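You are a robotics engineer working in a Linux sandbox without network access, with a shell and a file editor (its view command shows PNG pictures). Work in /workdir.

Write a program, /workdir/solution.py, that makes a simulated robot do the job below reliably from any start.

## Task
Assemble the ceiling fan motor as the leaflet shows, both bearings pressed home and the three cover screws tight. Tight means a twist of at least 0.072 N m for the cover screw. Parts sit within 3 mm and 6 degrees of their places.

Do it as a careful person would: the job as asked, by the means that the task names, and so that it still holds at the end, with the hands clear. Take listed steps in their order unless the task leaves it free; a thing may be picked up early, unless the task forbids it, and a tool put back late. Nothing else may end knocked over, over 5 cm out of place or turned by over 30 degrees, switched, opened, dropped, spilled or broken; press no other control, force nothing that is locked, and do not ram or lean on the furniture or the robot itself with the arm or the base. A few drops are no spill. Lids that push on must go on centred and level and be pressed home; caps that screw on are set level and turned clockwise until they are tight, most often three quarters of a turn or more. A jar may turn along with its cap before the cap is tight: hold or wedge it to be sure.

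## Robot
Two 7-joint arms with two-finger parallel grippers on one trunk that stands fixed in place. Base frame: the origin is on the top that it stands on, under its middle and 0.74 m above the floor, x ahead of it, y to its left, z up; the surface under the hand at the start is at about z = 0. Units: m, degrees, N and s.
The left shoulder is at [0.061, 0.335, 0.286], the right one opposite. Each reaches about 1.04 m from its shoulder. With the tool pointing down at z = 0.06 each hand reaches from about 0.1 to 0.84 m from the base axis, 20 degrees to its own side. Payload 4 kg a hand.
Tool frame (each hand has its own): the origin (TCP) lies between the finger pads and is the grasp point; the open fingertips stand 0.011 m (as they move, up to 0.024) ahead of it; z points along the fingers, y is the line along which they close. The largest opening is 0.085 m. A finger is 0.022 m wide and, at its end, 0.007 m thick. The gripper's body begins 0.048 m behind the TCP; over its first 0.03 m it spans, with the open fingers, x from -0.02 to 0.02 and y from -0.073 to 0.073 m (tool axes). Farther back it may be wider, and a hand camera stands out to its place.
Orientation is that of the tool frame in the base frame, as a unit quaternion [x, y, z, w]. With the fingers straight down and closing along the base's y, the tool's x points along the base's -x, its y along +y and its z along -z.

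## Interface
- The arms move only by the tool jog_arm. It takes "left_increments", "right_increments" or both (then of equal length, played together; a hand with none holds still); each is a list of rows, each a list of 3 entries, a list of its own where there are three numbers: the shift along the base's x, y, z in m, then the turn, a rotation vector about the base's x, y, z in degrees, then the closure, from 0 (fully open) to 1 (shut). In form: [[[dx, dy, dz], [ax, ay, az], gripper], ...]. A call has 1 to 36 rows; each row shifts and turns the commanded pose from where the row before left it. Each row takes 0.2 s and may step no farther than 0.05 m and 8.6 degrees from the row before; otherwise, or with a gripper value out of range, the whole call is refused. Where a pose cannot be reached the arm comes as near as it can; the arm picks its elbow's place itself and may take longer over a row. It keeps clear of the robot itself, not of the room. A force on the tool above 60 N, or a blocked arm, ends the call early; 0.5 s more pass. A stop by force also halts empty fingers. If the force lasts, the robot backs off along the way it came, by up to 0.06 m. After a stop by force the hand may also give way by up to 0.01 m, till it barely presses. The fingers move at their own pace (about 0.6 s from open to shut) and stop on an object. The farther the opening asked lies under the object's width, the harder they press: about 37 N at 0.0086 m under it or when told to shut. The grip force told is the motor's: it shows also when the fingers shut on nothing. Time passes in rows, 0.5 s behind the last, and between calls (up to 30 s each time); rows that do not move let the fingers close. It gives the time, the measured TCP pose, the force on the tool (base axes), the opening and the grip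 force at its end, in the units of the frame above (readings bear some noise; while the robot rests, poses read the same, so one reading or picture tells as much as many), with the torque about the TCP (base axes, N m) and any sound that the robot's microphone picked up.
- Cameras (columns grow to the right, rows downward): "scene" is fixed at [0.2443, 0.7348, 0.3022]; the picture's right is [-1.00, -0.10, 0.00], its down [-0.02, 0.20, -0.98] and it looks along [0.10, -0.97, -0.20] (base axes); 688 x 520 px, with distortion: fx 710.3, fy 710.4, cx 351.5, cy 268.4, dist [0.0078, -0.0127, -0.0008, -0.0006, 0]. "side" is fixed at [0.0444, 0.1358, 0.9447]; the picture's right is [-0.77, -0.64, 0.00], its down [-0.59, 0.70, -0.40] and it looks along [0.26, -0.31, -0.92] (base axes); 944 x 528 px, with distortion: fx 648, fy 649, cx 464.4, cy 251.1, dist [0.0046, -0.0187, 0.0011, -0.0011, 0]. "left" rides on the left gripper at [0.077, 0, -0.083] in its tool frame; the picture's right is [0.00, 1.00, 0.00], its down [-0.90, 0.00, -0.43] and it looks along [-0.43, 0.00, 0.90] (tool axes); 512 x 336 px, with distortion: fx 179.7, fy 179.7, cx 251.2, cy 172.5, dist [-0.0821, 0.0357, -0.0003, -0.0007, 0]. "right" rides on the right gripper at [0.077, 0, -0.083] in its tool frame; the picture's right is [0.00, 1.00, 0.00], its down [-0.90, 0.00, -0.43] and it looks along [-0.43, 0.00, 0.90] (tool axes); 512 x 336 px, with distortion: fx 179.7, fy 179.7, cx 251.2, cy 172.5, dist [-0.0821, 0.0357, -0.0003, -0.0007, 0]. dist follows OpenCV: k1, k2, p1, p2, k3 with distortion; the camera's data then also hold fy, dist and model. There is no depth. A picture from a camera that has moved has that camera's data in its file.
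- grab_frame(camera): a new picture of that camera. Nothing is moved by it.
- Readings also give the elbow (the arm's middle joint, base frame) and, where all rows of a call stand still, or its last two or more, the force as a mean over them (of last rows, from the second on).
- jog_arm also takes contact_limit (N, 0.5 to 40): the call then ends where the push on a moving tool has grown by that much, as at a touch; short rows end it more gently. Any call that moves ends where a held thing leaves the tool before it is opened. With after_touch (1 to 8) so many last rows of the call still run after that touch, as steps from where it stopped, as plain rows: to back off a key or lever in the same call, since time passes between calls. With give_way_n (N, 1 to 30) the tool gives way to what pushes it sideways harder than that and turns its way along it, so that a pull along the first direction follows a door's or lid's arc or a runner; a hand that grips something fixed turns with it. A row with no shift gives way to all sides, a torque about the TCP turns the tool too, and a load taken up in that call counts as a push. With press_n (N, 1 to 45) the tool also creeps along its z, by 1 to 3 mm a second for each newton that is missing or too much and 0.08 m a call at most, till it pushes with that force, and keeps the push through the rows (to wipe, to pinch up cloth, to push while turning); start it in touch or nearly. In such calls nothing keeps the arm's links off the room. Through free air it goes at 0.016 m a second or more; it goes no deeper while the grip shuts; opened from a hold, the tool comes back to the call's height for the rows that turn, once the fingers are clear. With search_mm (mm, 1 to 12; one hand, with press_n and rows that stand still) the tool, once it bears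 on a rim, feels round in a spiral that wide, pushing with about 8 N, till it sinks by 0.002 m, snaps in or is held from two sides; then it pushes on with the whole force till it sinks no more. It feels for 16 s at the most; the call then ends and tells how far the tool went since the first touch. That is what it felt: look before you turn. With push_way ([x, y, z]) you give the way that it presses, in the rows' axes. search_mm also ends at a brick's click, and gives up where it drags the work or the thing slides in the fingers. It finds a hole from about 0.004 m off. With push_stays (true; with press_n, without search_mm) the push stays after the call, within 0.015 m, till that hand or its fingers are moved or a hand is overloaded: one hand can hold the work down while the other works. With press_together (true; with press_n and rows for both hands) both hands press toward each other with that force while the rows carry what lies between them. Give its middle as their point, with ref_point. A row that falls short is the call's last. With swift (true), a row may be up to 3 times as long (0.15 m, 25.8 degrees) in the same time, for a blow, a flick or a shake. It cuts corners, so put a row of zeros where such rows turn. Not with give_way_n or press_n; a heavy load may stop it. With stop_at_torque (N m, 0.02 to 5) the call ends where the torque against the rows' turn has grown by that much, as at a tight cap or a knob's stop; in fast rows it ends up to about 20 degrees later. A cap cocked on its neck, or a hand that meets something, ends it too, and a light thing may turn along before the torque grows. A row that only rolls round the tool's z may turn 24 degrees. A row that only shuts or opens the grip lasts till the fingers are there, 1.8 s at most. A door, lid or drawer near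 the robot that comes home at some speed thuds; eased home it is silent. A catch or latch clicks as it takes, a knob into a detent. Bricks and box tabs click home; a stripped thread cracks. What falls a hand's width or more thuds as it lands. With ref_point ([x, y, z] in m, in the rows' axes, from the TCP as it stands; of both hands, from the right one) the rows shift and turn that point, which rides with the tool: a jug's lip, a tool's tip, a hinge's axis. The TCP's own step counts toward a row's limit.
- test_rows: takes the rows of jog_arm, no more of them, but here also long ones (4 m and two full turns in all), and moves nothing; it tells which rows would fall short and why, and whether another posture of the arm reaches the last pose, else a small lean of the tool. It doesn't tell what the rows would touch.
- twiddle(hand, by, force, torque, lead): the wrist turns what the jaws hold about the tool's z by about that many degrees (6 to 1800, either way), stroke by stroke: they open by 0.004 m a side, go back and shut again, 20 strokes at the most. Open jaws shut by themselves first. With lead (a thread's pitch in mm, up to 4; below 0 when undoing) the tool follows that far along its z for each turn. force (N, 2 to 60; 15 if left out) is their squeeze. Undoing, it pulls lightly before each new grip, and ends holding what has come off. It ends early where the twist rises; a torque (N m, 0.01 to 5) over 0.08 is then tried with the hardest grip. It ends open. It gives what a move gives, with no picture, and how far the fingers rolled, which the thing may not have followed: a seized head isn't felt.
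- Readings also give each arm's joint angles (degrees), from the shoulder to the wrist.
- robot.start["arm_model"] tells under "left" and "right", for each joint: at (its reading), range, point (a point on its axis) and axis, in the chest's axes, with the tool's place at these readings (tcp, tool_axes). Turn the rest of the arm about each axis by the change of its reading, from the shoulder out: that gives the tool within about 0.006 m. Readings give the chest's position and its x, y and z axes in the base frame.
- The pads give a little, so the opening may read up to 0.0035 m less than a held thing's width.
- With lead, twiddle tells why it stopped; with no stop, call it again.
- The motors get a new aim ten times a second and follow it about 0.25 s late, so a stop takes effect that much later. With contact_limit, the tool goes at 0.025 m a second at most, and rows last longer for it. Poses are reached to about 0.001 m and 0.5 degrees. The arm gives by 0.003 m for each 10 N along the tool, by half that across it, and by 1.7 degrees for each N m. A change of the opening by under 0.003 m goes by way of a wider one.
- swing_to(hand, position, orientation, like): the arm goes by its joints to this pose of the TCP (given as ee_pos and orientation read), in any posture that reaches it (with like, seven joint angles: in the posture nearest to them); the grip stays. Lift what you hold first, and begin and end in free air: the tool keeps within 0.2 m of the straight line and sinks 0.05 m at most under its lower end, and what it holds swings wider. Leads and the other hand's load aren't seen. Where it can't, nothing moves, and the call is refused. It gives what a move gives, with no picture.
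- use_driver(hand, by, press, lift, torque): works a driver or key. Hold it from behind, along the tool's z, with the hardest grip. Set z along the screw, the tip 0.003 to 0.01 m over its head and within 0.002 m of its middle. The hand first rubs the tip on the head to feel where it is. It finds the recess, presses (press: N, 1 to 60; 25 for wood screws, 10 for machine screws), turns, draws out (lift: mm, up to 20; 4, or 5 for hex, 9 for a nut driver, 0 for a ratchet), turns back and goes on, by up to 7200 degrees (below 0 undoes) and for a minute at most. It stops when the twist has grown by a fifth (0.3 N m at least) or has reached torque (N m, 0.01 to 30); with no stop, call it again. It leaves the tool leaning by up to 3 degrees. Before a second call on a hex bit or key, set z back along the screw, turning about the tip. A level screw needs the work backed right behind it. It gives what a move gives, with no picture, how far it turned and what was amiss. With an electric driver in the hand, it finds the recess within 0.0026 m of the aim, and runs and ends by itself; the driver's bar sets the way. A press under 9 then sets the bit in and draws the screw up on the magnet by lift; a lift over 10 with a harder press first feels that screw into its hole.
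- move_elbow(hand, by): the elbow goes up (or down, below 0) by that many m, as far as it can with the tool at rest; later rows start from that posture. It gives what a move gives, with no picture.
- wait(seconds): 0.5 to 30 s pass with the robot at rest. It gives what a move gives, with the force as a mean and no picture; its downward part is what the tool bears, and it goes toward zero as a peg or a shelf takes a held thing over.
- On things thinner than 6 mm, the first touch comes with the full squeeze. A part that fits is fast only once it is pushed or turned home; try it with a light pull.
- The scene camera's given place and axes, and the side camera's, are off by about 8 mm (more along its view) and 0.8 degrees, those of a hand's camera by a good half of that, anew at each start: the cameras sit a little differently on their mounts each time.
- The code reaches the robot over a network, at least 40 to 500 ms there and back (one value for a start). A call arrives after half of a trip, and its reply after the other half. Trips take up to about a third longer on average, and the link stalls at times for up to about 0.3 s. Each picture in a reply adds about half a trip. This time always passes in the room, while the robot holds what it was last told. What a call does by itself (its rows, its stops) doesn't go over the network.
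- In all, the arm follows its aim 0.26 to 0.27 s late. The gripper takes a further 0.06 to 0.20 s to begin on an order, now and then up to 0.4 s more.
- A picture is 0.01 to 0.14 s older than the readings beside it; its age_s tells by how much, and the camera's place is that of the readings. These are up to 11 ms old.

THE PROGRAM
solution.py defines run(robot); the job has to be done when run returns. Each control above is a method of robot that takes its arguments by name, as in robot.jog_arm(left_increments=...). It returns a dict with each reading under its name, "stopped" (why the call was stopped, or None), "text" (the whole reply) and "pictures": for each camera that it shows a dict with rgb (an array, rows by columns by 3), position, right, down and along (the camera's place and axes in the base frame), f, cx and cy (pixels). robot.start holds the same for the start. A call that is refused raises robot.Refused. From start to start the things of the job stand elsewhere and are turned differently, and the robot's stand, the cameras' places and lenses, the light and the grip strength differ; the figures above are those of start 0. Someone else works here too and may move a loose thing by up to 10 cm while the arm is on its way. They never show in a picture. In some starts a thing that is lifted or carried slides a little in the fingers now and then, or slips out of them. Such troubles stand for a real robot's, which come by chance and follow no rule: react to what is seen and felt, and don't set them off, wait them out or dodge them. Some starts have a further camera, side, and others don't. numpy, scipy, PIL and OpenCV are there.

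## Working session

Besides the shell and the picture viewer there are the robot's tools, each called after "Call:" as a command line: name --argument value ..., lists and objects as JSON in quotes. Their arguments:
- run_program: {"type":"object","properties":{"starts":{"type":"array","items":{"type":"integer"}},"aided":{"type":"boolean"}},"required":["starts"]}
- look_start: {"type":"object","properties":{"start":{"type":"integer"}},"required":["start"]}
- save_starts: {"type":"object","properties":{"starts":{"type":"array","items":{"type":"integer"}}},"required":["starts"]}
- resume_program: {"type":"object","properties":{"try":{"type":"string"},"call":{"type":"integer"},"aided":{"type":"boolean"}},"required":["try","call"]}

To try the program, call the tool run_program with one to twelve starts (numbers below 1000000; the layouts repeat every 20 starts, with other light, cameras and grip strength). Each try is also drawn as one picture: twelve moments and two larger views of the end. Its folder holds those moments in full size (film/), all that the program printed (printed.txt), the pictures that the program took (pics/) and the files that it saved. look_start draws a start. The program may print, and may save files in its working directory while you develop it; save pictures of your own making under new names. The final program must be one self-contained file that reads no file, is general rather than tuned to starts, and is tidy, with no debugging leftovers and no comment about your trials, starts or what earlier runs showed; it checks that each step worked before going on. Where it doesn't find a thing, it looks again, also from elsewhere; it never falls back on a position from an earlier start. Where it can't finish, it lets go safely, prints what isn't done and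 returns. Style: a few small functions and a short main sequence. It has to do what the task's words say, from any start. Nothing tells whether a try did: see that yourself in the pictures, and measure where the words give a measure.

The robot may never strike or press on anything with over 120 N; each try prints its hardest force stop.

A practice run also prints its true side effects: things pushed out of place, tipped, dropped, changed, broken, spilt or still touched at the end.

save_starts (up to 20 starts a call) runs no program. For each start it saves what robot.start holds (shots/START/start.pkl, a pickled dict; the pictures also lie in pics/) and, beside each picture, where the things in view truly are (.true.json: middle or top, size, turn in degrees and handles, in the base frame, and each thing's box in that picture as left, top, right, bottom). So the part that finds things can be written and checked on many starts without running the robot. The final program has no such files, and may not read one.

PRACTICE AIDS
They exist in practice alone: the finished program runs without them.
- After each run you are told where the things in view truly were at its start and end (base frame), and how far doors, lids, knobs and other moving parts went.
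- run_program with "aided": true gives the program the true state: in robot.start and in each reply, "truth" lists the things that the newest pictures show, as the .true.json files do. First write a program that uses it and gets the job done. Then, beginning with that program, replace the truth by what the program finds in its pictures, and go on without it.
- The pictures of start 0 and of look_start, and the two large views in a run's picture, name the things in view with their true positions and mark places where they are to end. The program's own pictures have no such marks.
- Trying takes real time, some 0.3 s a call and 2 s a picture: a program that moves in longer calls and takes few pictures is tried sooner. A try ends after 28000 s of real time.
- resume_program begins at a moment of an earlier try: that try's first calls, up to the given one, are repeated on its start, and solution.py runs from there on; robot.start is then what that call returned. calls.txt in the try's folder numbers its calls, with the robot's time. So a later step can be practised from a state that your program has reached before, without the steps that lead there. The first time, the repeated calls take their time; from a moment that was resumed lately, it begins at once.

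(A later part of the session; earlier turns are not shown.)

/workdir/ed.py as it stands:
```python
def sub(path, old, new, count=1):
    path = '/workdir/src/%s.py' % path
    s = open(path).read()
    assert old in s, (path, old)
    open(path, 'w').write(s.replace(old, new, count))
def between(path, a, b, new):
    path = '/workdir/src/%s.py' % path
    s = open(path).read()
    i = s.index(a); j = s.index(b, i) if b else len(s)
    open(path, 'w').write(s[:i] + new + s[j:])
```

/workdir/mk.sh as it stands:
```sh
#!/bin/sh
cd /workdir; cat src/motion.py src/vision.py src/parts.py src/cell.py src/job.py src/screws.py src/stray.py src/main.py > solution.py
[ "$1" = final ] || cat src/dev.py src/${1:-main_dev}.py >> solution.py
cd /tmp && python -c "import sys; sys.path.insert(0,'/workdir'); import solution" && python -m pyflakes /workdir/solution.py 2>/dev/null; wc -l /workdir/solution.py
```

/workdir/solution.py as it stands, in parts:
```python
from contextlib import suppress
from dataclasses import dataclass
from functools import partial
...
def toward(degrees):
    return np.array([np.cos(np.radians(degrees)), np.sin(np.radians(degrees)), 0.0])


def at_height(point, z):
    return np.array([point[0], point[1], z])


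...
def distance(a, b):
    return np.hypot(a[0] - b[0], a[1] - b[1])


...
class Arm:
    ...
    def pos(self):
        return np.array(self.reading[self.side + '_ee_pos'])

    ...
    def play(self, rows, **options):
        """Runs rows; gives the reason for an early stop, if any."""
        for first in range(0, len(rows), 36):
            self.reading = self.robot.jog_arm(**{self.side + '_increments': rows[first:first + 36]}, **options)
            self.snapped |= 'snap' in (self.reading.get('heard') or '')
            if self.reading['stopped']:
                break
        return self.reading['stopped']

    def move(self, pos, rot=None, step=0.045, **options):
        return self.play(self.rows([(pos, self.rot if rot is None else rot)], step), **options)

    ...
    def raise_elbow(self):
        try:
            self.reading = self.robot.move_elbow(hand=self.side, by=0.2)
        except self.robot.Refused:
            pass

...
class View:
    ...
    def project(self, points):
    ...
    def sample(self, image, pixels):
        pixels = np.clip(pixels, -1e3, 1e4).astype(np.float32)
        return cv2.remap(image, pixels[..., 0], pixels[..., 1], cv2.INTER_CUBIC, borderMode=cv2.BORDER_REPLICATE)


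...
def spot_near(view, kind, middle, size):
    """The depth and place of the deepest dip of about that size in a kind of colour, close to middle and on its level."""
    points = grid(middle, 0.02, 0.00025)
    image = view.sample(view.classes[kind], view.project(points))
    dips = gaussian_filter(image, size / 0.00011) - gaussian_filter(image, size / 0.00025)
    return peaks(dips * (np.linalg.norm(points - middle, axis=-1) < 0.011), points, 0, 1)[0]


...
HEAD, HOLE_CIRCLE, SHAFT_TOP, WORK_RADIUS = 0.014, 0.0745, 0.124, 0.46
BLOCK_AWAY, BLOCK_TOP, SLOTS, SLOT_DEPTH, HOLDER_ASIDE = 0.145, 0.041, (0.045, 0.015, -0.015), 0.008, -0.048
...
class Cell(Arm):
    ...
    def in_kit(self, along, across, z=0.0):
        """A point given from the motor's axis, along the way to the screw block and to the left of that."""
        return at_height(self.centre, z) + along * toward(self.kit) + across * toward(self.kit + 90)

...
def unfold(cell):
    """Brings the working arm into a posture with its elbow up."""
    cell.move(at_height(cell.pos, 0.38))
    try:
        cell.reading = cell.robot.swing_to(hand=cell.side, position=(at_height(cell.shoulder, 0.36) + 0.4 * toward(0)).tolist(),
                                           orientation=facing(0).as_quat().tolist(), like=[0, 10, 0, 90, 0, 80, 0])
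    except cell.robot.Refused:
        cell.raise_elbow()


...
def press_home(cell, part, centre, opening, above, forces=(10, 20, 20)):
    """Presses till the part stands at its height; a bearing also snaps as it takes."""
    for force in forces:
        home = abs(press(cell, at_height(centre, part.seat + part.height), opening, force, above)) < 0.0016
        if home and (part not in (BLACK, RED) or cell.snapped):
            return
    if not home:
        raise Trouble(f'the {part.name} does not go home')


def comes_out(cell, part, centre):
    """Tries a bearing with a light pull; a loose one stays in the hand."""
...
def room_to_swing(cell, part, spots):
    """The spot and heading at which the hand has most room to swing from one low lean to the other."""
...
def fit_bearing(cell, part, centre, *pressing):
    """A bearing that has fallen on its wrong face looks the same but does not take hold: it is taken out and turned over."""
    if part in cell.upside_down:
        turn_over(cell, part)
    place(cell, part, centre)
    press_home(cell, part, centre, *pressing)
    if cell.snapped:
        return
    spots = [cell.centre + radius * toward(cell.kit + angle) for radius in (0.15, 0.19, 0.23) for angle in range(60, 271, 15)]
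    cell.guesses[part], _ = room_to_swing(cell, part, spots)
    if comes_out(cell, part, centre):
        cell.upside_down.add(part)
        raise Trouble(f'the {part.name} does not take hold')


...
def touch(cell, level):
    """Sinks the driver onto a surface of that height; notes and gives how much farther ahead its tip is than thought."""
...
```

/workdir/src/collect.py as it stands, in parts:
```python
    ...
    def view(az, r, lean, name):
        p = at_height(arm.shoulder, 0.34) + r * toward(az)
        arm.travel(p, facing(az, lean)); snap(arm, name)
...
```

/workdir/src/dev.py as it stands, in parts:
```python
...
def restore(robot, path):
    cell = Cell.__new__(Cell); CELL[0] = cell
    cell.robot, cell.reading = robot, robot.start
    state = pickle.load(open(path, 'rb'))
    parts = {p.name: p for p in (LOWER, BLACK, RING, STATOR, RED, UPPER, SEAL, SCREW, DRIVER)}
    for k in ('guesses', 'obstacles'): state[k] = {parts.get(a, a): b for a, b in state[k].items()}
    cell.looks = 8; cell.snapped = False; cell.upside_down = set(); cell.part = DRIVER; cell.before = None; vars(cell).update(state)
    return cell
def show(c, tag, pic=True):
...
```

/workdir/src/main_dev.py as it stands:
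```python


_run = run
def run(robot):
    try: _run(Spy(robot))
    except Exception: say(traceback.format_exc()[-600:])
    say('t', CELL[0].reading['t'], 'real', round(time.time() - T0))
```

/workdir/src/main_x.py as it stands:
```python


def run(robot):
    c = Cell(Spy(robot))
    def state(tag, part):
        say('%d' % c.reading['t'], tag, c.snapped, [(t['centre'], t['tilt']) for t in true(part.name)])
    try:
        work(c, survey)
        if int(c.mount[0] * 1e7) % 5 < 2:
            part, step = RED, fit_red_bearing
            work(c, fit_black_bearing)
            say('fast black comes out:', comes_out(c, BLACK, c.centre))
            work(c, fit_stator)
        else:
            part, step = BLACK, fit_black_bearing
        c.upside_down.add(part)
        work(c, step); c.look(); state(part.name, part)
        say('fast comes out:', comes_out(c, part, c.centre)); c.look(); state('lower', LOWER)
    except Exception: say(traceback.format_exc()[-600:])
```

```bash
cd /workdir && sed -n 1,147p src/dev.py | cut -c1-200 | head -110
```

```text
import pickle, time, sys, functools, traceback
TRUTH = {}; LOG = open('log.txt', 'w', buffering=1); COUNT = [0]; CELL = [None]
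np.set_printoptions(precision=4, suppress=True, linewidth=200)
def log(*a):
    print('%6.1f' % (CELL[0].reading['t'] if CELL[0] else 0), *a, file=LOG)
def say(*a):
    print(*a); log('>>>', *a)
def callers(n=3):
    out = []; f = sys._getframe(2)
    while f and len(out) < n:
        if not f.f_code.co_name.startswith(('<', '_', 'spy')): out.append(f.f_code.co_name)
        f = f.f_back
    return out
def note(r):
    ts = r.get('truth') or []
    if any(t['name'] == 'cover screw' for t in ts):
        for k in [k for k in TRUTH if k.startswith('cover screw')]: del TRUTH[k]
    for i, t in enumerate(ts): TRUTH[t['name'] + (str(i) if t['name'] == 'cover screw' else '')] = t
KEY = {'small black bearing': 'black bear', 'rotor ring': 'rotor', 'stator': 'wound', 'large red bearing': 'red bear', 'upper cover': 'upper', 'dust seal': 'seal', 'lower cover': 'lower', 'screw': 'co
def true(name):
    return [t for k, t in TRUTH.items() if KEY.get(name, name) in k and 'leaflet' not in k]
def versus(part, pos, rot):
    ts = true(part.name)
    if not ts: return ''
    mid = pos + rot.apply(UP) * part.height / 2
    t = min(ts, key=lambda t: np.linalg.norm(mid - t['centre']))
    return 'err %s tilt %.1f/%s' % (np.round(1000 * (mid - t['centre']), 1), tilt_of(rot), t['tilt'])
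class Spy:
    def __init__(self, robot): self._r = robot; self.calls = 0
    def __getattr__(self, name):
        f = getattr(self._r, name)
        if name in ('start', 'Refused'): return f
        def spy(**k):
            r = f(**k); self.calls += 1; c = CELL[0]
            if name != 'test_rows': note(r)
            if name in ('wait', 'grab_frame') and r.get('heard'): log('#%d' % self.calls, name, "[0, 0, 0] {'heard': '%s'}" % r['heard'])
            if name == 'grab_frame':
                COUNT[0] += 1; tag = 'p%03d_%s' % (COUNT[0], '_'.join(n for n in callers(5) if n not in ('look', 'look_at'))[:40])
                pickle.dump({'pic': r['pictures'][k['camera']], 'pos': c.pos, 'quat': c.rot.as_quat(), 'width': c.width, 'all': dict(TRUTH), 'mount': c.mount.copy(), 'held': c.held, 'centre': c.centre
                log('#%d' % self.calls, tag)
            elif name not in ('test_rows', 'wait') and (r.get('stopped') or r.get('heard') or set(k) & {'press_n', 'by'}):
                log('#%d' % self.calls, '/'.join(callers(4)[1:]), ' '.join('%s=%s' % (a[:6], b) for a, b in k.items() if 'incr' not in a and a not in ('push_way', 'hand')), r['right_ee_pos'], 'F', r['
                    {a: b for a, b in r.items() if not a.startswith(('left', 'right', 'chest', 'stopped')) and a not in ('t', 'text', 'pictures', 'truth')})
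            return r
        return spy
def traced(owner, name, show):
    f = owner[name] if isinstance(owner, dict) else getattr(owner, name)
    def spy(*a, **k):
        try: r = f(*a, **k)
        except Trouble as e:
            log(name, 'TROUBLE', e, 'w', CELL[0].width)
            raise
        log(name, show(r, *a, **k)); return r
    if isinstance(owner, dict): owner[name] = spy
    else: setattr(owner, name, spy)
G = globals()
traced(G, 'fit_circles', lambda r, v, c, p, *a, **k: '%s shift %s tilt %.1f q %.2f' % (callers(1), np.round(1000 * (r[0] - p), 1), tilt_of(r[1]), r[2]))
traced(G, 'find', lambda r, c, part: '%s %s %s' % (part.name, r[0], versus(part, *r)))
traced(G, 'look_in_hand', lambda r, c, part: '%s held %s %s w %.4f %s' % (part.name, np.round(1000 * c.held[0], 1), np.round(c.held[1].apply(UP), 3), c.width, versus(part, c.foot, c.rot * c.held[1])))
traced(G, 'pick', lambda r, c, part, *a, **k: '%s hand roll %d tilt %d' % (part.name, wrap(heading_of(c.rot) - c.azimuth(c.pos)), tilt_of(c.rot)))
traced(G, 'insert', lambda r, c, part, t, u: part.name)
traced(G, 'press', lambda r, *a, **k: 'excess %.4f' % r)
traced(G, 'view_motor', lambda r, c, *a, **k: '%s %s yaws %s' % (c.centre, versus(LOWER, c.centre, LEVEL), [t['yaw'] for t in true('lower') + true('upper')]))
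traced(G, 'view_shaft', lambda r, c: 'shaft off %s holes %.1f true %s' % (np.round(1000 * (r - at_height(c.centre, SHAFT_TOP)), 1), c.holes, [t['yaw'] for t in true('lower')]))
traced(G, 'hole_angle', lambda r, *a: '%.2f off %.2f' % (r, wrap(r - (CELL[0].holes or 0), 120)))
traced(G, 'calibrate', lambda r, c: '%s mount %s %s' % (versus(LOWER, c.centre, LEVEL), np.round(1000 * c.mount[:3], 1), np.round(np.degrees(c.mount[3:]), 2)))
traced(Cell, 'aim', lambda r, c, p: 'miss %s' % np.round(1000 * (c.foot - p), 1))
_sink = Cell.sink
def sink(c, *a, **k):
    r = _sink(c, *a, **k)
    if c.held: log('   sunk: foot', c.foot, 'F', c.reading['right_contact_force'], 'T', c.reading['right_ft_torque'])
    return r
Cell.sink = sink
traced(G, 'find_screw', lambda r, c, v, s: '%s %s' % (r, versus(SCREW, r, LEVEL)))
traced(G, 'pinch_screw', lambda r, c, *a: 'held %s w %.4f' % (np.round(1000 * c.held[0], 1), c.width))
def nearest_screw(p):
    return [(t['centre'], t['tilt']) for t in sorted(true('screw'), key=lambda t: distance(t['centre'], p))[:1]]
traced(G, 'check_screw', lambda r, c, n: '%s %s' % (versus(SCREW, hole_at(c, n, SCREW.seat), LEVEL), nearest_screw(hole_at(c, n, 0))))
traced(G, 'head_near', lambda r, v, m, w: '%s %s' % (callers(1), None if r is None else np.round(1000 * (r - m)[:2], 1)))
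traced(G, 'spot_near', lambda r, v, k, m, *a: '%s %.3f %s' % (callers(1), r[0], np.round(1000 * (r[1] - m)[:2], 1)))
def kit_xy(c, p):
    d = np.subtract(p, c.centre)
    return [int(1000 * d @ toward(c.kit)), int(1000 * d @ toward(c.kit + 90)), int(1000 * p[2])]
def screws(c): return [(kit_xy(c, t['centre']), t['tilt']) for t in true('screw')]
def in_hand(c):
    if not c.robot.start.get('truth'): return ''
    note(c.robot.grab_frame(camera='right'))
    return [(np.round(1000 * c.rot.inv().apply(t['centre'] - c.pos - c.bias), 1), t['tilt']) for t in sorted(true('screw'), key=lambda t: np.linalg.norm(t['centre'] - c.pos))[:1]]
traced(G, 'find_stray', lambda r, c, n: '%s %s' % (kit_xy(c, r), screws(c)))
traced(G, 'grab', lambda r, c, *o: 'w %.4f roll %d tilt %d %s' % (c.width, wrap(heading_of(c.rot) - c.azimuth(c.pos)), tilt_of(c.rot), in_hand(c)))
traced(G, 'lay_down', lambda r, c, s, h: 'heading %d tilt %d' % (heading_of(h), tilt_of(h)))
traced(G, 'fit_lying', lambda r, v, s: 'off %s heading %s true %s' % (np.round(1000 * (r[0] - s)[:2], 1), r[1], [(np.round(1000 * (np.array(p) - r[0] - 0.0059 * (r[1] is not None) * toward(r[1] or 0))
traced(G, 'square_up', lambda r, c, s: '%s' % np.round(c.reading['right_joint angles']))
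traced(G, 'recover_screw', lambda r, c, n: 'done')
traced(G, 'find_block', lambda r, c: '%s %.1f' % (c.holder, c.kit))
STEPS[6] = STEPS[6][0], find_block
traced(G, 'sweep_gap', lambda r, c: '%s' % screws(c))
traced(G, 'take_driver', lambda r, c: 'held %s w %.4f' % (np.round(1000 * c.held[0], 1), c.width))
traced(G, 'feel_tip', lambda r, c: 'held %s w %.4f true mid %s' % (np.round(1000 * c.held[0], 1), c.width, [np.round(1000 * c.rot.inv().apply(t['centre'] - c.pos - c.bias), 1) for t in true('screwdriv
def peek(c):
    if not c.robot.start.get('truth'): return ''
    note(c.robot._r.grab_frame(camera='right')); c.robot.calls += 1
    d = true('screwdriver'); sc = sorted(true('screw'), key=lambda t: distance(t['centre'], c.foot))[:1]
    return 'mid %s screw %s' % (d and np.round(1000 * c.rot.inv().apply(d[0]['centre'] - c.pos - c.bias), 1), [(np.round(1000 * (t['centre'] - at_height(c.foot, 0))).tolist(), t['yaw'], t['tilt']) for
traced(G, 'stroke', lambda r, c, p: 'z %s off %s rose %d tip %s j7 %d %s' % (np.round([1000 * f[2] for f, _ in r[0]], 1), np.round(1000 * (np.mean([f for f, _ in r[0]], 0) - p)[:2], 1), bool(r[1]), np
traced(G, 'snug', lambda r, c: '%s T %s %s' % (r, c.reading['right_ft_torque'], peek(c)))
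traced(G, 'find_recess', lambda r, c, n: '%s holes %.1f %s' % (r, c.holes, [(np.round(1000 * (r - p)[:2], 1), t) for p, t in nearest_screw(r)]))
traced(G, 'touch', lambda r, c, l: '%.1f' % (1000 * r))
```

```bash
cd /workdir && sed -n 52,65p runs/044_start217/log.txt | cut -c1-200; echo; sed -n 52,143p runs/044_start144/log.txt | grep -v " aim \|fit_circles" | cut -c1-170 | head -64; echo; sed -n 128,137p runs/044_start211/log.txt | cut -c1-170; echo 200; sed -n 22,75p runs/044_start200/log.txt | grep -v " aim \|fit_circles" | cut -c1-170 | head -36
```

```text
 198.8 aim miss [ 0.  -0.5 -0.6]
 200.5 #144 move/sink/sink contac=3 [0.5231, -0.2976, 0.0421] F [-0.5, 0.3, 1.2] T [0.01, -0.03, -0.04] w 0.0157 row 8: touch {}
 202.7 #145 rest/press/press_home press_=40 [0.5233, -0.2974, 0.0419] F [-13.3, -0.4, 40.4] T [-0.09, 0.3, -0.04] w 0.0161  {}
 205.8 press excess -0.0003
 205.8 room_to_swing [-162, 162, 0] dist 0.23 roll 96
 214.4 aim miss [-0.1 -0.  -0.4]
 219.0 aim miss [0.4 0.2 0.6]
 221.5 close_on small black bearing miss [0.7 0.1 1.3] w 0.0320 grip 36.8
 223.4 comes_out True F [-0.1, -0.5, 0.0]
 223.4 TROUBLE in press the black bearing home : the small black bearing does not take hold
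 225.8 #165 move/sink/sink contac=4 [0.5233, -0.2975, 0.0376] F [-0.1, 0.5, 0.5] T [0.0, 0.04, 0.02] w 0.032 row 16: touch {}
 229.5    sunk: foot [ 0.5219 -0.2975  0.0081] F [-0.1, 0.5, 0.5] T [0.0, 0.04, 0.02]
 229.5 set_down small black bearing
 242.5 #174 p019_inspect_find_turn_over

 189.2 #131 move/sink/sink contac=3.5 [0.3607, -0.0791, 0.0373] F [-0.8, 0.9, 1.0] T [0.0, 0.0, 0.02] w 0.032 row 8: touch {}
 191.4    sunk: foot [ 0.3607 -0.079   0.0099] F [-0.8, 0.9, 1.0] T [0.0, 0.0, 0.02]
 193.8 insert small black bearing
 202.5 #143 move/sink/sink contac=3 [0.3602, -0.0799, 0.0423] F [0.0, 1.0, 1.5] T [-0.01, -0.02, 0.04] w 0.0157 row 10: touch {}
 205.1 #144 rest/press/press_home press_=25 [0.3604, -0.0797, 0.0422] F [-4.7, -3.7, 26.2] T [-0.09, 0.13, -0.01] w 0.0164  {}
 208.1 press excess -0.0000
 215.2 #154 move/sink/sink contac=3 [0.3601, -0.0801, 0.0421] F [0.3, 0.3, 0.7] T [-0.03, 0.01, -0.01] w 0.0155 row 7: touch {}
 217.2 #155 rest/press/press_home press_=40 [0.3604, -0.08, 0.0419] F [-7.2, -5.9, 40.0] T [-0.16, 0.24, 0.0] w 0.0158  {}
 220.2 press excess -0.0003
 220.2 room_to_swing [-162, 162, 0] dist 0.44 roll -176
 235.8 close_on small black bearing miss [0.4 0.7 1.2] w 0.0312 grip 40.9
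 237.6 comes_out True F [-0.6, 1.0, 0.2]
 237.6 TROUBLE in press the black bearing home : the small black bearing does not take hold
 244.1 #184 move/sink/sink contac=4 [0.1959, 0.0811, 0.0296] F [-0.4, -0.7, 1.3] T [-0.02, -0.02, -0.02] w 0.0312 row 28: touch {}
 250.3    sunk: foot [0.196  0.0808 0.0002] F [-0.4, -0.7, 1.3] T [-0.02, -0.02, -0.02]
 250.3 set_down small black bearing
 264.5 #193 p021_inspect_find_turn_over
 264.5 find small black bearing [0.1959 0.0818 0.    ] err [0.9 0.8 0. ] tilt 0.0/180
 264.5 room_to_swing [-162, 164, 0] dist 0.44 roll 78
 278.4 close_on small black bearing miss [-0.   0.3  0.8] w 0.0316 grip 41.1
 282.1 #214 move/sink/sink contac=3 [0.1791, 0.0911, 0.0274] F [0.0, 0.1, 1.1] T [-0.02, -0.01, -0.02] w 0.0316 row 15: touch {}
 297.9 close_on small black bearing miss [-0.4 -0.  -0.9] w 0.0319 grip 40.4
 297.9 #226 turn_over/fit_bearing/fit_black_bearing  [0.1877, 0.0873, 0.047] F [0.6, 0.3, -0.6] T [0.01, -0.01, 0.0] w 0.0 row 12: the held thing left the tool {}
 301.3 #227 move/sink/sink contac=3 [0.1868, 0.087, 0.0268] F [-0.6, -0.2, 0.1] T [0.03, -0.01, -0.04] w 0.0 row 22: touch {}
 317.1 turn_over small black bearing
 322.1 #236 p022_inspect_find_place
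 322.1 find small black bearing [0.2157 0.0725 0.    ] err [0.7 0.5 0. ] tilt 0.0/180
 325.4 #240 p023_pick_place_fit_bearing_fit_black_bearing
 336.3 close_on small black bearing miss [ 0.1  0.1 -0.2] w 0.0319 grip 41.2
 336.3 #251 move/rise/pick  [0.2162, 0.0716, 0.0527] F [1.3, 0.4, 0.1] T [0.01, -0.02, 0.05] w 0.0002 row 8: the held thing left the tool {}
 338.4 pick TROUBLE the small black bearing did not come up w 0.0002
 338.4 TROUBLE in press the black bearing home : the small black bearing did not come up
 352.5 #260 p024_inspect_find_place
 352.5 find small black bearing [0.2166 0.0722 0.    ] err [0.6 0.2 0. ] tilt 0.0/180
 355.2 #264 p025_pick_place_fit_bearing_fit_black_bearing
 366.5 close_on small black bearing miss [ 0.1 -0.2 -0.5] w 0.0320 grip 40.8
 369.8 #278 p026_look_in_hand_pick_place_fit_bearing
 369.8 look_in_hand small black bearing held [-0.4  0.2 27.9] [ 0.01   0.001 -1.   ] w 0.0320 err [1.4 1.2 0.1] tilt 0.3/180
 369.8 pick small black bearing hand roll -23 tilt 0
 374.8 #282 p027_look_in_hand_place_fit_bearing_fit_black
 374.8 look_in_hand small black bearing held [-0.4  0.  27.8] [ 0.017 -0.    -1.   ] w 0.0320 err [1.5 0.6 0.2] tilt 0.5/179
 383.6 #289 move/sink/sink contac=3.5 [0.3607, -0.081, 0.0376] F [0.4, 0.1, 0.4] T [0.02, 0.01, 0.04] w 0.032 row 9: touch {}
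 386.0    sunk: foot [ 0.3609 -0.0805  0.0098] F [0.4, 0.1, 0.4] T [0.02, 0.01, 0.04]
 388.2 insert small black bearing
 395.9 #300 move/sink/sink contac=3 [0.3605, -0.0799, 0.0423] F [-0.9, -0.4, 0.0] T [-0.03, 0.05, -0.02] w 0.0157 row 10: touch {}
 398.4 #301 rest/press/press_home press_=25 [0.3606, -0.0796, 0.0422] F [-4.2, -3.8, 25.3] T [-0.2, 0.21, 0.0] w 0.016  {}
 401.4 press excess -0.0000
 408.5 #311 move/sink/sink contac=3 [0.3611, -0.081, 0.0424] F [-0.6, 0.1, -0.2] T [0.02, 0.01, -0.03] w 0.0155 row 10: touch {}
 411.0 #312 rest/press/press_home press_=40 [0.3611, -0.0803, 0.0423] F [-6.5, -5.2, 39.5] T [-0.22, 0.18, 0.0] w 0.0167  {}
 414.2 press excess 0.0001
 414.2 room_to_swing [-162, 162, 0] dist 0.44 roll -161
 426.2 close_on small black bearing miss [-0.5  0.7  1.4] w 0.0320 grip 40.7
 428.0 comes_out True F [-0.2, 0.2, -0.9]
 428.0 TROUBLE in press the black bearing home : the small black bearing does not take hold
 434.7 #332 move/sink/sink contac=4 [0.1949, 0.0805, 0.0297] F [-0.1, -0.7, 0.2] T [-0.02, -0.03, 0.02] w 0.032 row 29: touch {}
 441.0    sunk: foot [0.1959 0.0808 0.0001] F [-0.1, -0.7, 0.2] T [-0.02, -0.03, 0.02]
 441.0 set_down small black bearing
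 455.5 #341 p028_inspect_find_turn_over
 455.5 find small black bearing [0.1952 0.0813 0.    ] err [0.2 1.3 0. ] tilt 0.0/180
 455.5 room_to_swing [-162, 163, 0] dist 0.44 roll 18
 473.8 close_on TROUBLE the fingers met something beside the small black bearing w 0.0524
 473.8 turn_over TROUBLE the fingers met something beside the small black bearing w 0.0524
 473.8 TROUBLE in press the black bearing home : the fingers met something beside the small black bearing
 477.9 #360 free_hand/work/work positi=[0.4575, -0.3348, 0.36] orient=[1.0, 0.0, 0.0, 6.123233995736766e-17] like=[0, 10, 0, 90, 0, 80, 0] [0.4447, -0.0646, 0.0932] F [-5

 424.5 insert large red bearing
 433.5 aim miss [-0.9  0.1 -0.7]
 437.1 #278 move/sink/sink contac=3 [0.3586, -0.0793, 0.089] F [-0.3, -1.1, -0.2] T [-0.04, 0.03, -0.05] w 0.0216 row 8: touch {}
 439.6 #279 rest/press/press_home press_=10 [0.3588, -0.0791, 0.0889] F [-3.1, -3.1, 12.1] T [-0.05, 0.07, 0.02] w 0.0216  {}
 444.0 press excess -0.0001
 445.5 aim miss [ 0.   0.1 -0.2]
 449.1 #284 move/sink/sink contac=3 [0.3601, -0.0791, 0.089] F [0.3, 0.4, 0.5] T [-0.01, 0.0, -0.01] w 0.0216 row 8: touch {}
 451.6 #285 rest/press/press_home press_=25 [0.3603, -0.0785, 0.0885] F [-3.8, -4.4, 24.6] T [-0.17, 0.16, 0.0] w 0.0217  {'heard': 'pop'}
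 453.7 #286 move/rise/press  [0.3588, -0.079, 0.1523] F [0.7, 0.2, 0.1] T [0.02, 0.02, 0.02] w 0.0219  {'heard': 'snap'}
 456.1 press excess -0.0005
200
  93.7 ===== find the parts True None call 59 real 108
  96.1 #63 p016_inspect_find_turn_over
  96.1 find small black bearing [0.202  0.0076 0.    ] err [1.  1.6 0. ] tilt 0.0/0
  96.1 room_to_swing [-156, 89, 0] dist 0.37 roll 38
 117.3 close_on small black bearing miss [-0.5  0.5  0.1] w 0.0320 grip 22.7
 118.7 #81 move/sink/sink contac=3 [0.2068, -0.0018, 0.0253] F [-0.1, -0.5, 0.1] T [0.01, -0.02, 0.0] w 0.032 row 21: touch {}
 131.5 close_on TROUBLE the fingers missed the small black bearing w 0.0
 131.5 turn_over TROUBLE the fingers missed the small black bearing w 0.0
 131.5 TROUBLE in press the black bearing home : the fingers missed the small black bearing
 157.6 #97 p017_inspect_find_turn_over
 157.6 find small black bearing [0.1976 0.0202 0.    ] err [0.6 1.2 0. ] tilt 0.0/0
 157.6 room_to_swing [-161, 102, 0] dist 0.38 roll 36
 176.8 close_on small black bearing miss [ 0.4 -1.   0.2] w 0.0322 grip 23.5
 180.7 #114 move/sink/sink contac=3 [0.1924, 0.0391, 0.0283] F [0.2, 0.6, 0.4] T [-0.03, 0.02, 0.01] w 0.0322 row 13: touch {}
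 196.2 close_on small black bearing miss [-0.2 -0.4  0.2] w 0.0317 grip 22.4
 199.0 #127 move/sink/sink contac=3 [0.1948, 0.0286, 0.0291] F [0.0, -0.2, 0.0] T [0.01, 0.04, -0.01] w 0.0317 row 20: touch {}
 222.8 turn_over small black bearing
 227.6 #136 p018_inspect_find_place
 227.6 find small black bearing [0.1977 0.0217 0.    ] err [0.7 1.7 0. ] tilt 0.0/180
 230.3 #140 p019_pick_place_fit_bearing_fit_black_bearing
 243.6 close_on TROUBLE the fingers missed the small black bearing w 0.0001
 243.6 pick TROUBLE the fingers missed the small black bearing w 0.0001
 243.6 TROUBLE in press the black bearing home : the fingers missed the small black bearing
 257.1 #162 p020_inspect_find_place
 261.0 #166 p021_places_to_try_find_place
 265.9 #170 p022_inspect_find_place
 270.4 #174 p023_inspect_find_place
 273.7 #178 p024_inspect_find_place
 277.2 #182 p025_places_to_try_find_place
 280.6 #186 p026_inspect_find_place
 280.6 find small black bearing [0.0998 0.0289 0.    ] err [0.8 0.9 0. ] tilt 0.0/180
 284.3 #190 p027_pick_place_fit_bearing_fit_black_bearing
```

```bash
cd /workdir && diff old/src042/job.py src/job.py | head -120 | cut -c1-140 | grep "^<" ; diff old/src042/motion.py src/motion.py; diff old/src042/cell.py src/cell.py; diff old/src042/main.py src/main.py; grep -n "def spot_near" -A22 src/*.py | cut -c1-190; grep -n "spot_near" src/*.py | cut -c1-200; grep -H "'pop'" runs/*/log.txt | cut -c1-130
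```

```text
<     cell.sound = None
<         if home and (part not in (BLACK, RED) or cell.sound == 'snap'):
<     place(cell, BLACK, cell.centre)
<     press_home(cell, BLACK, cell.centre, 0.016, 0.03, (25, 40))
<     shaft = view_shaft(cell)
<     place(cell, RED, shaft)
<     press_home(cell, RED, shaft, 0.021, 0.075, (10, 25, 10))
105c105
<         self.variation, self.sound = 0, None
---
>         self.variation, self.snapped = 0, False
141c141
<             self.sound = self.reading.get('heard') or self.sound
---
>             self.snapped |= 'snap' in (self.reading.get('heard') or '')
13c13
<         self.guesses = {}
---
>         self.guesses, self.upside_down = {}, set()
src/vision.py:132:def spot_near(view, kind, middle, size):
src/vision.py-133-    """The depth and place of the deepest dip of about that size in a kind of colour, close to middle and on its level."""
src/vision.py-134-    points = grid(middle, 0.02, 0.00025)
src/vision.py-135-    image = view.sample(view.classes[kind], view.project(points))
src/vision.py-136-    dips = gaussian_filter(image, size / 0.00011) - gaussian_filter(image, size / 0.00025)
src/vision.py-137-    return peaks(dips * (np.linalg.norm(points - middle, axis=-1) < 0.011), points, 0, 1)[0]
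src/vision.py-138-
src/vision.py-139-
src/vision.py-140-def changes(before, after, points):
src/vision.py-141-    """At each grid point, how much two views from one pose differ, beyond a slight shift and a change of shade."""
src/vision.py-142-    old, new = (gaussian_filter(np.log(view.sample(view.image, view.project(points)).clip(0) + 20), (1, 1, 0)) for view in (before, after))
src/vision.py-143-    new = new - gaussian_filter(new - old, (15, 15, 0))
src/vision.py-144-    excess = np.maximum(new - grey_dilation(old, (3, 3, 1)), grey_erosion(old, (3, 3, 1)) - new).clip(0)
src/vision.py-145-    return gaussian_filter(np.linalg.norm(excess, axis=-1), 2) * before.shows(points, 0.004) * after.shows(points, 0.004)
src/vision.py-146-
src/vision.py-147-
src/vision.py-148-def circle_points(radius, height, count):
src/vision.py-149-    angles = np.linspace(0, 2 * np.pi, count, endpoint=False)
src/vision.py-150-    return np.stack([radius * np.cos(angles), radius * np.sin(angles), np.full(count, height)], -1)
src/vision.py-151-
src/vision.py-152-
src/vision.py-153-def find_edges(view, pos, rot, circle, reach):
src/vision.py-154-    """Follows a circle of a part; gives its points, the edges found near them, their normals and strengths.
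src/dev.py:82:traced(G, 'spot_near', lambda r, v, k, m, *a: '%s %.3f %s' % (callers(1), r[0], np.round(1000 * (r[1] - m)[:2], 1)))
src/screws.py:16:    paleness, head = spot_near(view, 'warmth', cell.in_kit(BLOCK_AWAY, slot, BLOCK_TOP - SLOT_DEPTH + HEAD), 0.002)
src/vision.py:132:def spot_near(view, kind, middle, size):
runs/014_start0/log.txt: 350.1 #267 jog_arm rest/press/press_home {'press_n': 25} [0.3896, -0.0525, 0.0829] F [-0.1, -0.9, 25.1] w
runs/014_start0/log.txt: 394.5 #305 jog_arm rest/insert/put_in {'press_n': 10, 'search_mm': 4, 'push_way': [0, 0, -1]} [0.3915, -0
runs/014_start0/log.txt: 545.9 #390 jog_arm rest/insert/put_in {'press_n': 10, 'search_mm': 4, 'push_way': [0, 0, -1]} [0.3915, -0
runs/014_start0/log.txt: 744.0 #479 jog_arm move/sink/sink {'contact_limit': 4} [0.4002, -0.0633, 0.1287] F [1.1, 0.0, -1.2] w 0.0
runs/014_start39/log.txt: 432.9 #293 jog_arm rest/press/press_home {'press_n': 25} [0.3895, -0.0505, 0.0825] F [-1.5, -0.2, 25.3] 
runs/014_start39/log.txt: 483.4 #332 jog_arm move/sink/sink {'contact_limit': 4} [0.3899, -0.0685, 0.1453] F [1.1, 0.0, -1.0] w 0.
runs/014_start39/log.txt: 527.6 #338 jog_arm move/sink/sink {'contact_limit': 4} [0.3916, -0.0535, 0.1301] F [1.8, 1.8, -0.7] w 0.
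runs/015_start23/log.txt: 390.7 #297 rest/press/press_home press_=25 [0.5236, -0.295, 0.0886] F [-5.1, -0.7, 23.7] w 0.0216  {'hea
runs/015_start30/log.txt: 438.5 #273 rest/press/press_home press_=25 [0.3606, -0.0794, 0.089] F [-3.6, -2.4, 25.4] w 0.0212  {'hea
runs/015_start32/log.txt: 381.4 #286 rest/press/press_home press_=25 [0.3599, -0.0792, 0.0889] F [-3.7, -3.6, 25.2] w 0.0223  {'he
runs/015_start37/log.txt: 456.5 #274 rest/press/press_home press_=25 [0.527, -0.2968, 0.0889] F [-6.6, -0.9, 25.1] w 0.0215  {'hea
runs/015_start39/log.txt: 454.1 #308 rest/press/press_home press_=25 [0.359, -0.0792, 0.0888] F [-2.3, -2.4, 24.3] w 0.0218  {'hea
runs/017_start0/log.txt: 379.2 #274 rest/press/press_home press_=25 [0.3601, -0.0781, 0.0889] F [-3.3, -1.8, 24.8] w 0.0209  {'hea
runs/017_start2/log.txt: 400.2 #301 rest/press/press_home press_=25 [0.3617, -0.3778, 0.0887] F [-3.3, 1.3, 23.2] w 0.0211  {'hear
runs/017_start26/log.txt: 516.5 #310 rest/press/press_home press_=25 [0.5265, -0.2982, 0.0876] F [-3.2, -1.8, 23.8] w 0.0302  {'he
runs/017_start26/log.txt: 601.9 #367 travel/carry/place  [0.5246, -0.2941, 0.1795] F [-1.5, 6.0, 2.9] w 0.0429  {'heard': 'pop'}
runs/017_start29/log.txt: 636.0 #468 rest/press/press_home press_=25 [0.5235, -0.2973, 0.0888] F [-5.7, 0.2, 25.0] w 0.0213  {'hea
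runs/017_start30/log.txt: 503.1 #312 rest/press/press_home press_=25 [0.3597, -0.0788, 0.0887] F [-2.7, -3.0, 25.8] w 0.0214  {'he
runs/017_start31/log.txt: 503.6 #299 rest/press/press_home press_=25 [0.3598, -0.0782, 0.0888] F [-4.1, -3.5, 21.1] w 0.0212  {'he
runs/017_start34/log.txt: 472.4 #365 rest/press/press_home press_=25 [0.5237, -0.2969, 0.0888] F [-7.1, -0.6, 26.6] w 0.0215  {'he
runs/017_start5/log.txt: 479.0 #305 rest/press/press_home press_=25 [0.36, -0.0785, 0.0888] F [-3.4, -2.7, 24.0] w 0.0212  {'heard
runs/017_start5/log.txt:2636.4 #1321 move/sink/sink contac=10.0 [0.3608, -0.0767, 0.1476] F [1.3, -0.7, 0.6] w 0.0309 row 5: touch
runs/017_start5/log.txt:2646.7 #1329 move/sink/sink contac=10.0 [0.3622, -0.0772, 0.1474] F [0.6, 0.8, 0.7] w 0.0309 row 6: touch 
runs/022_start0/log.txt: 400.7 #300 rest/press/press_home press_=25 [0.36, -0.0794, 0.0887] F [-3.3, -4.0, 25.7] T [-0.1, 0.14, -0
runs/022_start2/log.txt: 438.2 #338 rest/press/press_home press_=25 [0.3616, -0.3796, 0.0888] F [-4.2, 1.2, 26.0] T [-0.05, 0.24, 
runs/022_start26/log.txt: 467.3 #284 rest/press/press_home press_=25 [0.524, -0.2962, 0.0883] F [-4.8, -0.6, 22.9] T [-0.03, 0.22,
runs/022_start29/log.txt: 413.2 #299 rest/press/press_home press_=25 [0.5242, -0.2956, 0.089] F [-7.2, 0.8, 26.4] T [-0.03, 0.32, 
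runs/022_start31/log.txt: 539.0 #334 rest/press/press_home press_=25 [0.3605, -0.0777, 0.0888] F [-4.6, -5.1, 25.1] T [-0.1, 0.24,
runs/022_start31/log.txt:2042.0 #1164 move/sink/sink contac=10.0 [0.3597, -0.0754, 0.1498] F [-0.5, -0.5, 1.0] T [-0.01, -0.03, 0.
runs/022_start34/log.txt:1331.7 #898 move/sink/sink contac=10.0 [0.5247, -0.2959, 0.1427] F [1.5, 1.1, 0.2] T [0.07, -0.05, -0.02]
runs/022_start34/log.txt:1344.8 #911 move/sink/sink contac=10.0 [0.5256, -0.2946, 0.1422] F [0.3, -0.9, 0.3] T [-0.02, -0.01, 0.0]
runs/022_start36/log.txt: 436.6 #328 rest/press/press_home press_=25 [0.3604, -0.0805, 0.0891] F [-4.3, -3.4, 25.0] T [-0.22, 0.17
runs/023_start23/log.txt:1358.5 #903 move/sink/sink contac=10.0 [0.525, -0.2961, 0.1461] F [0.1, 0.3, 0.4] T [-0.06, 0.02, -0.03] 
runs/023_start23/log.txt:1366.5 #911 move/sink/sink contac=10.0 [0.5269, -0.2969, 0.1478] F [0.0, -0.1, -0.5] T [0.01, 0.04, -0.01
runs/023_start23/log.txt:1391.9 #935 move/sink/sink contac=10.0 [0.5255, -0.2973, 0.1468] F [-1.0, 0.6, 1.0] T [0.01, 0.02, -0.06]
runs/032_start31/log.txt: 487.9 #299 rest/press/press_home press_=10 [0.3586, -0.0801, 0.0888] F [-2.6, -1.6, 10.9] T [-0.05, 0.03
runs/032_start57/log.txt:2080.9 #1253 move/sink/sink contac=10.0 [0.5272, -0.2978, 0.1474] F [-1.2, -0.3, 1.0] T [0.03, 0.01, -0.0
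runs/032_start57/log.txt:2095.7 #1265 move/sink/sink contac=10.0 [0.5262, -0.2972, 0.1463] F [-1.2, -0.4, -0.4] T [-0.01, 0.0, 0.0
runs/032_start59/log.txt:1866.9 #1205 move/sink/sink contac=10.0 [0.3609, -0.0781, 0.1484] F [-0.4, -0.7, 0.5] T [-0.03, -0.01, -0
runs/032_start59/log.txt:1875.8 #1213 move/sink/sink contac=10.0 [0.3618, -0.0792, 0.148] F [0.1, 0.1, 0.9] T [0.04, 0.0, 0.03] w 
runs/033_start66/log.txt:1635.1 #1051 move/sink/sink contac=10.0 [0.5257, -0.2961, 0.1439] F [0.5, 0.1, 0.8] T [-0.02, -0.01, -0.0
runs/033_start68/log.txt:1514.4 #1009 move/sink/sink contac=10.0 [0.3669, -0.3771, 0.1507] F [-0.3, 0.5, 1.4] T [0.02, 0.0, 0.0] w
runs/033_start69/log.txt:1411.7 #954 move/sink/sink contac=10.0 [0.5256, -0.2974, 0.1487] F [-1.3, 0.3, 0.6] T [-0.01, 0.0, -0.04]
runs/036_start131/log.txt: 540.8 #309 rest/press/press_home press_=10 [0.3595, -0.0775, 0.089] F [-2.0, -2.5, 11.6] T [-0.1, 0.06,
runs/036_start132/log.txt: 939.2 #617 travel/carry/feel_tip  [0.5081, -0.1095, 0.2103] F [-0.4, -0.1, -0.7] T [0.01, 0.02, 0.0] w 
runs/042_start217/log.txt:1563.5 #985 move/sink/sink contac=7 [0.525, -0.2964, 0.1455] F [-0.2, 0.6, 0.7] T [0.01, 0.04, 0.04] w 0
runs/044_start211/log.txt: 451.6 #285 rest/press/press_home press_=25 [0.3603, -0.0785, 0.0885] F [-3.8, -4.4, 24.6] T [-0.17, 0.1
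```

```bash
cd /workdir; grep -E "^ *(35[2-9]|360)\b" runs/044_start144/calls.txt | cut -c1-200; sed -n 134,143p runs/044_start144/log.txt | cut -c1-130; echo 215; grep -n -m1 -B12 "met something" runs/044_start215/log.txt | cut -c1-170; grep -n "classes" src/*.py | cut -c1-170; grep -h -o "'heard': '[^']*'" runs/04*/log.txt runs/03*/log.txt | sort | uniq -c
```

```text
352 470.1 s jog_arm
353 471.4 s jog_arm
354 472.6 s jog_arm
355 473.8 s jog_arm
356 475.1 s jog_arm
357 476.1 s jog_arm
358 476.9 s jog_arm
359 477.9 s jog_arm
360 483.9 s swing_to
 455.5 #341 p028_inspect_find_turn_over
 455.5 fit_circles ['measure'] shift [0.3 0.5 0. ] tilt 0.0 q 0.65
 455.5 find small black bearing [0.1952 0.0813 0.    ] err [0.2 1.3 0. ] tilt 0.0/180
 455.5 room_to_swing [-162, 163, 0] dist 0.44 roll 18
 467.7 aim miss [ 7.5 11.1  5.4]
 473.8 aim miss [2.1 2.9 0.5]
 473.8 close_on TROUBLE the fingers met something beside the small black bearing w 0.0524
 473.8 turn_over TROUBLE the fingers met something beside the small black bearing w 0.0524
 473.8 TROUBLE in press the black bearing home : the fingers met something beside the small black bearing
 477.9 #360 free_hand/work/work positi=[0.4575, -0.3348, 0.36] orient=[1.0, 0.0, 0.0, 6.123233995736766e-17] like=[0, 10, 0, 90, 0
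215
163- 393.1 #298 p037_view_motor_view_shaft_fit_red_bearing
164- 393.1 fit_circles ['view_motor'] shift [-0.  0.  0.] tilt 0.0 q 0.99
165- 393.1 view_motor [ 0.3609 -0.0798  0.    ] err [-0.1 -0.8  0. ] tilt 0.0/0 yaws [-90.0, 80.0]
166- 393.1 hole_angle 60.17 off -59.83
167- 393.1 fit_circles ['view_shaft'] shift [ 0.1 -0.3  0. ] tilt 0.1 q 0.49
168- 393.1 view_shaft shaft off [-0.1 -0.2 -0. ] holes 60.2 true [-90.0]
169- 396.8 #302 p038_inspect_find_turn_over
170- 396.8 fit_circles ['measure'] shift [-0.  1.  0.] tilt 0.0 q 1.00
171- 396.8 find large red bearing [0.2561 0.0873 0.    ] err [ 0.1  0.3 -0.5] tilt 0.0/0
172- 396.8 room_to_swing [-102, 168, 0] dist 0.47 roll -4
173- 407.9 aim miss [ 4.4 11.3  4.2]
174- 413.2 aim miss [1.5 7.2 1.6]
175: 413.2 close_on TROUBLE the fingers met something beside the large red bearing w 0.0555
src/motion.py:2:from dataclasses import dataclass
src/parts.py:70:    if mean(view.classes['ruddy'], 0.0125, 0.011) > 0.35:
src/parts.py:126:    pale = gaussian_filter(view.sample(view.classes['light'] - 1.5 * view.classes['warmth'], view.project(points)), 2)
src/parts.py:138:    light = gaussian_filter(view.sample(view.classes['light'], pixels), (1.5, 2.5))
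src/parts.py:150:    image = view.sample(np.dstack([5 * view.classes['greenness'], view.classes['light']]), view.project(points))
src/vision.py:28:def colour_classes(image):
src/vision.py:49:        self.classes = colour_classes(self.image)
src/vision.py:115:            match, weight = match + seen * view.sample(view.classes[kind], view.project(raised)), weight + seen
src/vision.py:135:    image = view.sample(view.classes[kind], view.project(points))
     12 'heard': 'pop'
    156 'heard': 'snap'
     10 'heard': 'thud'
      1 'heard': 'thud, thud'
```

```bash
cd /workdir && python - <<'E'
from ed import *
sub('motion',"self.variation, self.snapped = 0, False","self.variation, self.snaps = 0, 0")
sub('motion',"""            self.snapped |= 'snap' in (self.reading.get('heard') or '')
""","""            heard = self.reading.get('heard') or ''
            self.snaps += heard.count('snap') - heard.count('pop')
""")
sub('motion','''"""Runs rows; gives the reason for an early stop, if any."""''','''"""Runs rows, counting the fits that snap in less those that pop out; gives the reason for an early stop, if any."""''')
sub('job',"    cell.snapped = False\n","    cell.snaps = 0\n")
sub('job',"or cell.snapped):","or cell.snaps > 0):")
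sub('job',"""    if cell.snapped:
        return
    spots = [cell.centre + radius * toward(cell.kit + angle) for radius in (0.15, 0.19, 0.23) for angle in range(60, 271, 15)]
    cell.guesses[part], _ = room_to_swing(cell, part, spots)
    if comes_out(cell, part, centre):
        cell.upside_down.add(part)
        raise""","""    if cell.snaps < 1 and comes_out(cell, part, centre):
        cell.upside_down.add(part)
        spots = [cell.centre + radius * toward(cell.kit + angle) for radius in (0.15, 0.2, 0.25, 0.3) for angle in range(60, 286, 15)]
        spots = [spot for spot in spots if distance(spot, cell.shoulder) > 0.3 and distance(spot, cell.idle_arm.shoulder) > 0.36]
        cell.guesses[part], _ = room_to_swing(cell, part, spots)
        raise""")
sub('cell',"""    cell.move(at_height(cell.pos, 0.38))
    try:
""","""    cell.move(at_height(cell.pos, 0.38))
    if cell.pos[2] < 0.2:
        return cell.raise_elbow()
    try:
""")
sub('cell','"""Brings the working arm into a posture with its elbow up."""','"""Brings the working arm into a posture with its elbow up; it swings only well above the table."""')
sub('vision','''def spot_near(view, kind, middle, size):
    """The depth and place of the deepest dip of about that size in a kind of colour, close to middle and on its level."""''','''def pale_spot_near(view, middle):
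    """The paleness and place of the palest spot of a screw head's size, close to middle and on its level."""''')
sub('vision',"image = view.sample(view.classes[kind], view.project(points))\n    dips = gaussian_filter(image, size / 0.00011) - gaussian_filter(image, size / 0.00025)","image = view.sample(view.classes['warmth'], view.project(points))\n    dips = gaussian_filter(image, 18) - gaussian_filter(image, 8)")
sub('screws',"spot_near(view, 'warmth', cell.in_kit(BLOCK_AWAY, slot, BLOCK_TOP - SLOT_DEPTH + HEAD), 0.002)","pale_spot_near(view, cell.in_kit(BLOCK_AWAY, slot, BLOCK_TOP - SLOT_DEPTH + HEAD))")
sub('motion',"from contextlib import suppress\n",'''"""Assembles the ceiling fan motor with the right arm, guided by its hand camera and by touch.

Order: black bearing, rotor ring, stator, red bearing, upper cover, three screws, dust seal. Units: m, degrees, N.
"""
from contextlib import suppress
''')
E
sed -i "/traced(G, 'spot_near'/d; s/c\.snapped/c.snaps/g; s/\.snapped/.snaps/g" src/dev.py src/main_x.py src/main_dev.py src/main_drop.py
grep -n "snapped\|\.sound" src/*.py; ./mk.sh final; python lint.py solution.py | grep -v "unused local"; grep -n "print(\|#" solution.py; cat src/screws.py | sed -n 75,215p
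```

```text
1516 /workdir/solution.py
unused globals ['partial', 'set_screw', 'tighten']
1490:            print('Trouble:', trouble)
1512:            print('Not done:', '; '.join(name for name, _ in STEPS[index:]))
1515:        print('The motor is assembled.')
def take_driver(cell):
    """Grips the driver upright over its hole and draws it out."""
    foot, hand = at_height(cell.holder, DRIVER.seat), facing(cell.kit)
    goal = foot + UP * (DRIVER.pinch + fingertip(DRIVER.width))
    cell.opening = DRIVER.opening
    cell.travel(goal + UP * 0.07, hand)
    close_on(cell, DRIVER, goal, hand)
    cell.hold(DRIVER, foot, LEVEL)
    note_tip(cell, cell.held[0])
    if cell.rise(0.075):
        raise Trouble('the screwdriver did not come up')


def touch(cell, level):
    """Sinks the driver onto a surface of that height; notes and gives how much farther ahead its tip is than thought."""
    if not cell.sink(cell.foot[2] - level + 0.025, 3, 0.002) or not cell.holds(DRIVER):
        raise Trouble('the screwdriver touches nothing')
    farther = cell.foot[2] - level - 0.0003
    note_tip(cell, cell.held[0] + UP * farther)
    return farther


def feel_tip(cell):
    """Measures where the held driver's tip is: how far ahead by a touch on the block, the rest from a picture."""
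    carry(cell, DRIVER, cell.holder + 0.018 * toward(cell.kit + 90) + 0.003 * toward(cell.kit), [cell.kit], 'block')
    touch(cell, BLOCK_TOP)
    cell.rise(0.012)
    note_tip(cell, fit_tip(cell.look(), cell.held[0][2]))


def put_driver_back(cell):
    feel_tip(cell)
    cell.move(cell.pos + at_height(cell.holder - cell.foot, 0), step=0.006)
    insert(cell, DRIVER, cell.holder, turn('z', cell.kit))
    cell.fingers(DRIVER.opening)
    cell.rise(0.07)
    cell.remember(DRIVER, cell.holder)


def roll(cell, degrees, count, **options):
    """Turns the driver clockwise in count rows, giving way to the side force on its tip."""
    about_x, about_y, _ = cell.reading[cell.side + '_ft_torque']
    shift = 0.004 * np.array([-about_y, about_x, 0])
    return cell.play([[(shift / count).tolist(), [0, 0, -degrees / count], 1]] * count, **options)


def stroke(cell, recess):
    """Winds the wrist back, sets the bit in and turns it by three quarters, unless it misses or the twist rises.

    Gives where the tip and the hand were on the way, and whether the twist rose.
    """
    azimuth = cell.azimuth(recess)
    headings = azimuth + np.linspace(wrap(heading_of(cell.rot) - azimuth), STROKE_START, 4)[1:]
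    cell.play(cell.rows([pose[1:] for pose in upright_poses(cell.held, recess + UP * 0.007 - cell.bias, headings)], 0.006, 8.4))
    cell.aim(recess + UP * 0.005)
    cell.sink(0.012, 3)
    track, rose = [(cell.foot, cell.rot)], None
    for leeway in (0.0035, 0.0015, 0.0015):
        if rose or not DEEPEST_RECESS < cell.foot[2] < recess[2] + leeway:
            break
        rose = roll(cell, 90, 11, press_n=4, stop_at_torque=0.09)
        track.append((cell.foot, cell.rot))
    return track, rose


def snug(cell):
    """Turns on in small steps; tells whether the twist came up to tight and stayed there."""
    twists = [0.0]
    for _ in range(8):
        roll(cell, 4, 2, press_n=10)
        twists.append(cell.reading[cell.side + '_ft_torque'][2])
        if min(twists[-2:]) > TIGHT_TWIST:
            return True
    return False


def recentre(cell, track):
    """Over a whole stroke the supposed tip circles round the recess by as much as it is off; gives the recess."""
    middle = np.mean([foot for foot, _ in track], 0)
    if len(track) == 4:
        note_tip(cell, cell.held[0] + np.mean([rot.inv().apply(at_height(middle - foot, 0)) for foot, rot in track], 0))
    return middle


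def slid_by(cell, number, recess):
    """How far the driver has slid ahead in the fingers, by a touch on the cover beside the screw."""
    cell.rise(0.006)
    cell.move(cell.pos + 0.012 * toward(cell.holes + 120 * number + 90) + at_height(recess - cell.foot, 0), step=0.006)
    farther = touch(cell, FLANGE_TOP)
    cell.rise(0.017)
    return farther


def find_recess(cell, number):
    """Looks past the held driver at a screw's head, for the motor gives a little in its nest; a dim head is left to the bit to find."""
    guess = hole_at(cell, number, LOOSE_RECESS)
    carry(cell, DRIVER, guess)
    cell.move(cell.pos - cell.rot.apply([0.025, 0, 0]))
    head = head_near(cell.look(), guess, 0.006)
    if head is None:
        return guess
    cell.holes += wrap(bearing_of(head - cell.centre) - cell.holes, 120)
    return head


def tighten(cell, number):
    """Drives a screw stroke by stroke; where a stroke takes it no deeper, the bit is set in just beside."""
    if not cell.holds(DRIVER):
        cell.holes += view_cover(cell)
        take_driver(cell)
    feel_tip(cell)
    recess, misses = find_recess(cell, number), 0
    for _ in range(50):
        if not cell.holds(DRIVER) or cell.held[0][2] > 0.15 or np.hypot(*cell.held[0][:2]) > 0.007:
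            raise Trouble('the screwdriver has slid in the fingers')
        track, rose = stroke(cell, recess + PROBES[misses])
        depth = cell.foot[2]
        if rose and FLANGE_TOP - 0.0005 < depth < TIGHT_RECESS and snug(cell):
            return cell.rise(0.035)
        cell.rise(0.007 + max(recess[2] - depth, 0))
        slid = 0
        if depth < DEEPEST_RECESS or misses % 4 == 0 and not (len(track) == 4 and -0.0017 < depth - recess[2] < -0.0002):
            slid = slid_by(cell, number, recess)
            recess[2] += max(-slid, 0)
        if depth - slid < DEEPEST_RECESS:
            raise Trouble('the bit has slipped off the screw')
        if len(track) > 1 and depth - slid < recess[2] - 0.0002:
            recess, misses = at_height(recentre(cell, track), depth - slid), 0
        elif abs(slid) < 0.001:
            misses += 1
        if misses == len(PROBES):
            break
    raise Trouble('the bit does not turn the screw')


def return_driver(cell):
    if cell.holds(DRIVER):
        put_driver_back(cell)
    views = [cell.look_at(at_height(cell.holder, 0.12), 0.1, swivel, -10) for swivel in (-45, 45)]
    if band_scores(views, DRIVER.bands[1:2], grid(at_height(cell.holder, DRIVER.seat), 0.02, 0.002)).max() < 0.45:
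        raise Trouble('the screwdriver does not stand in its hole')
```

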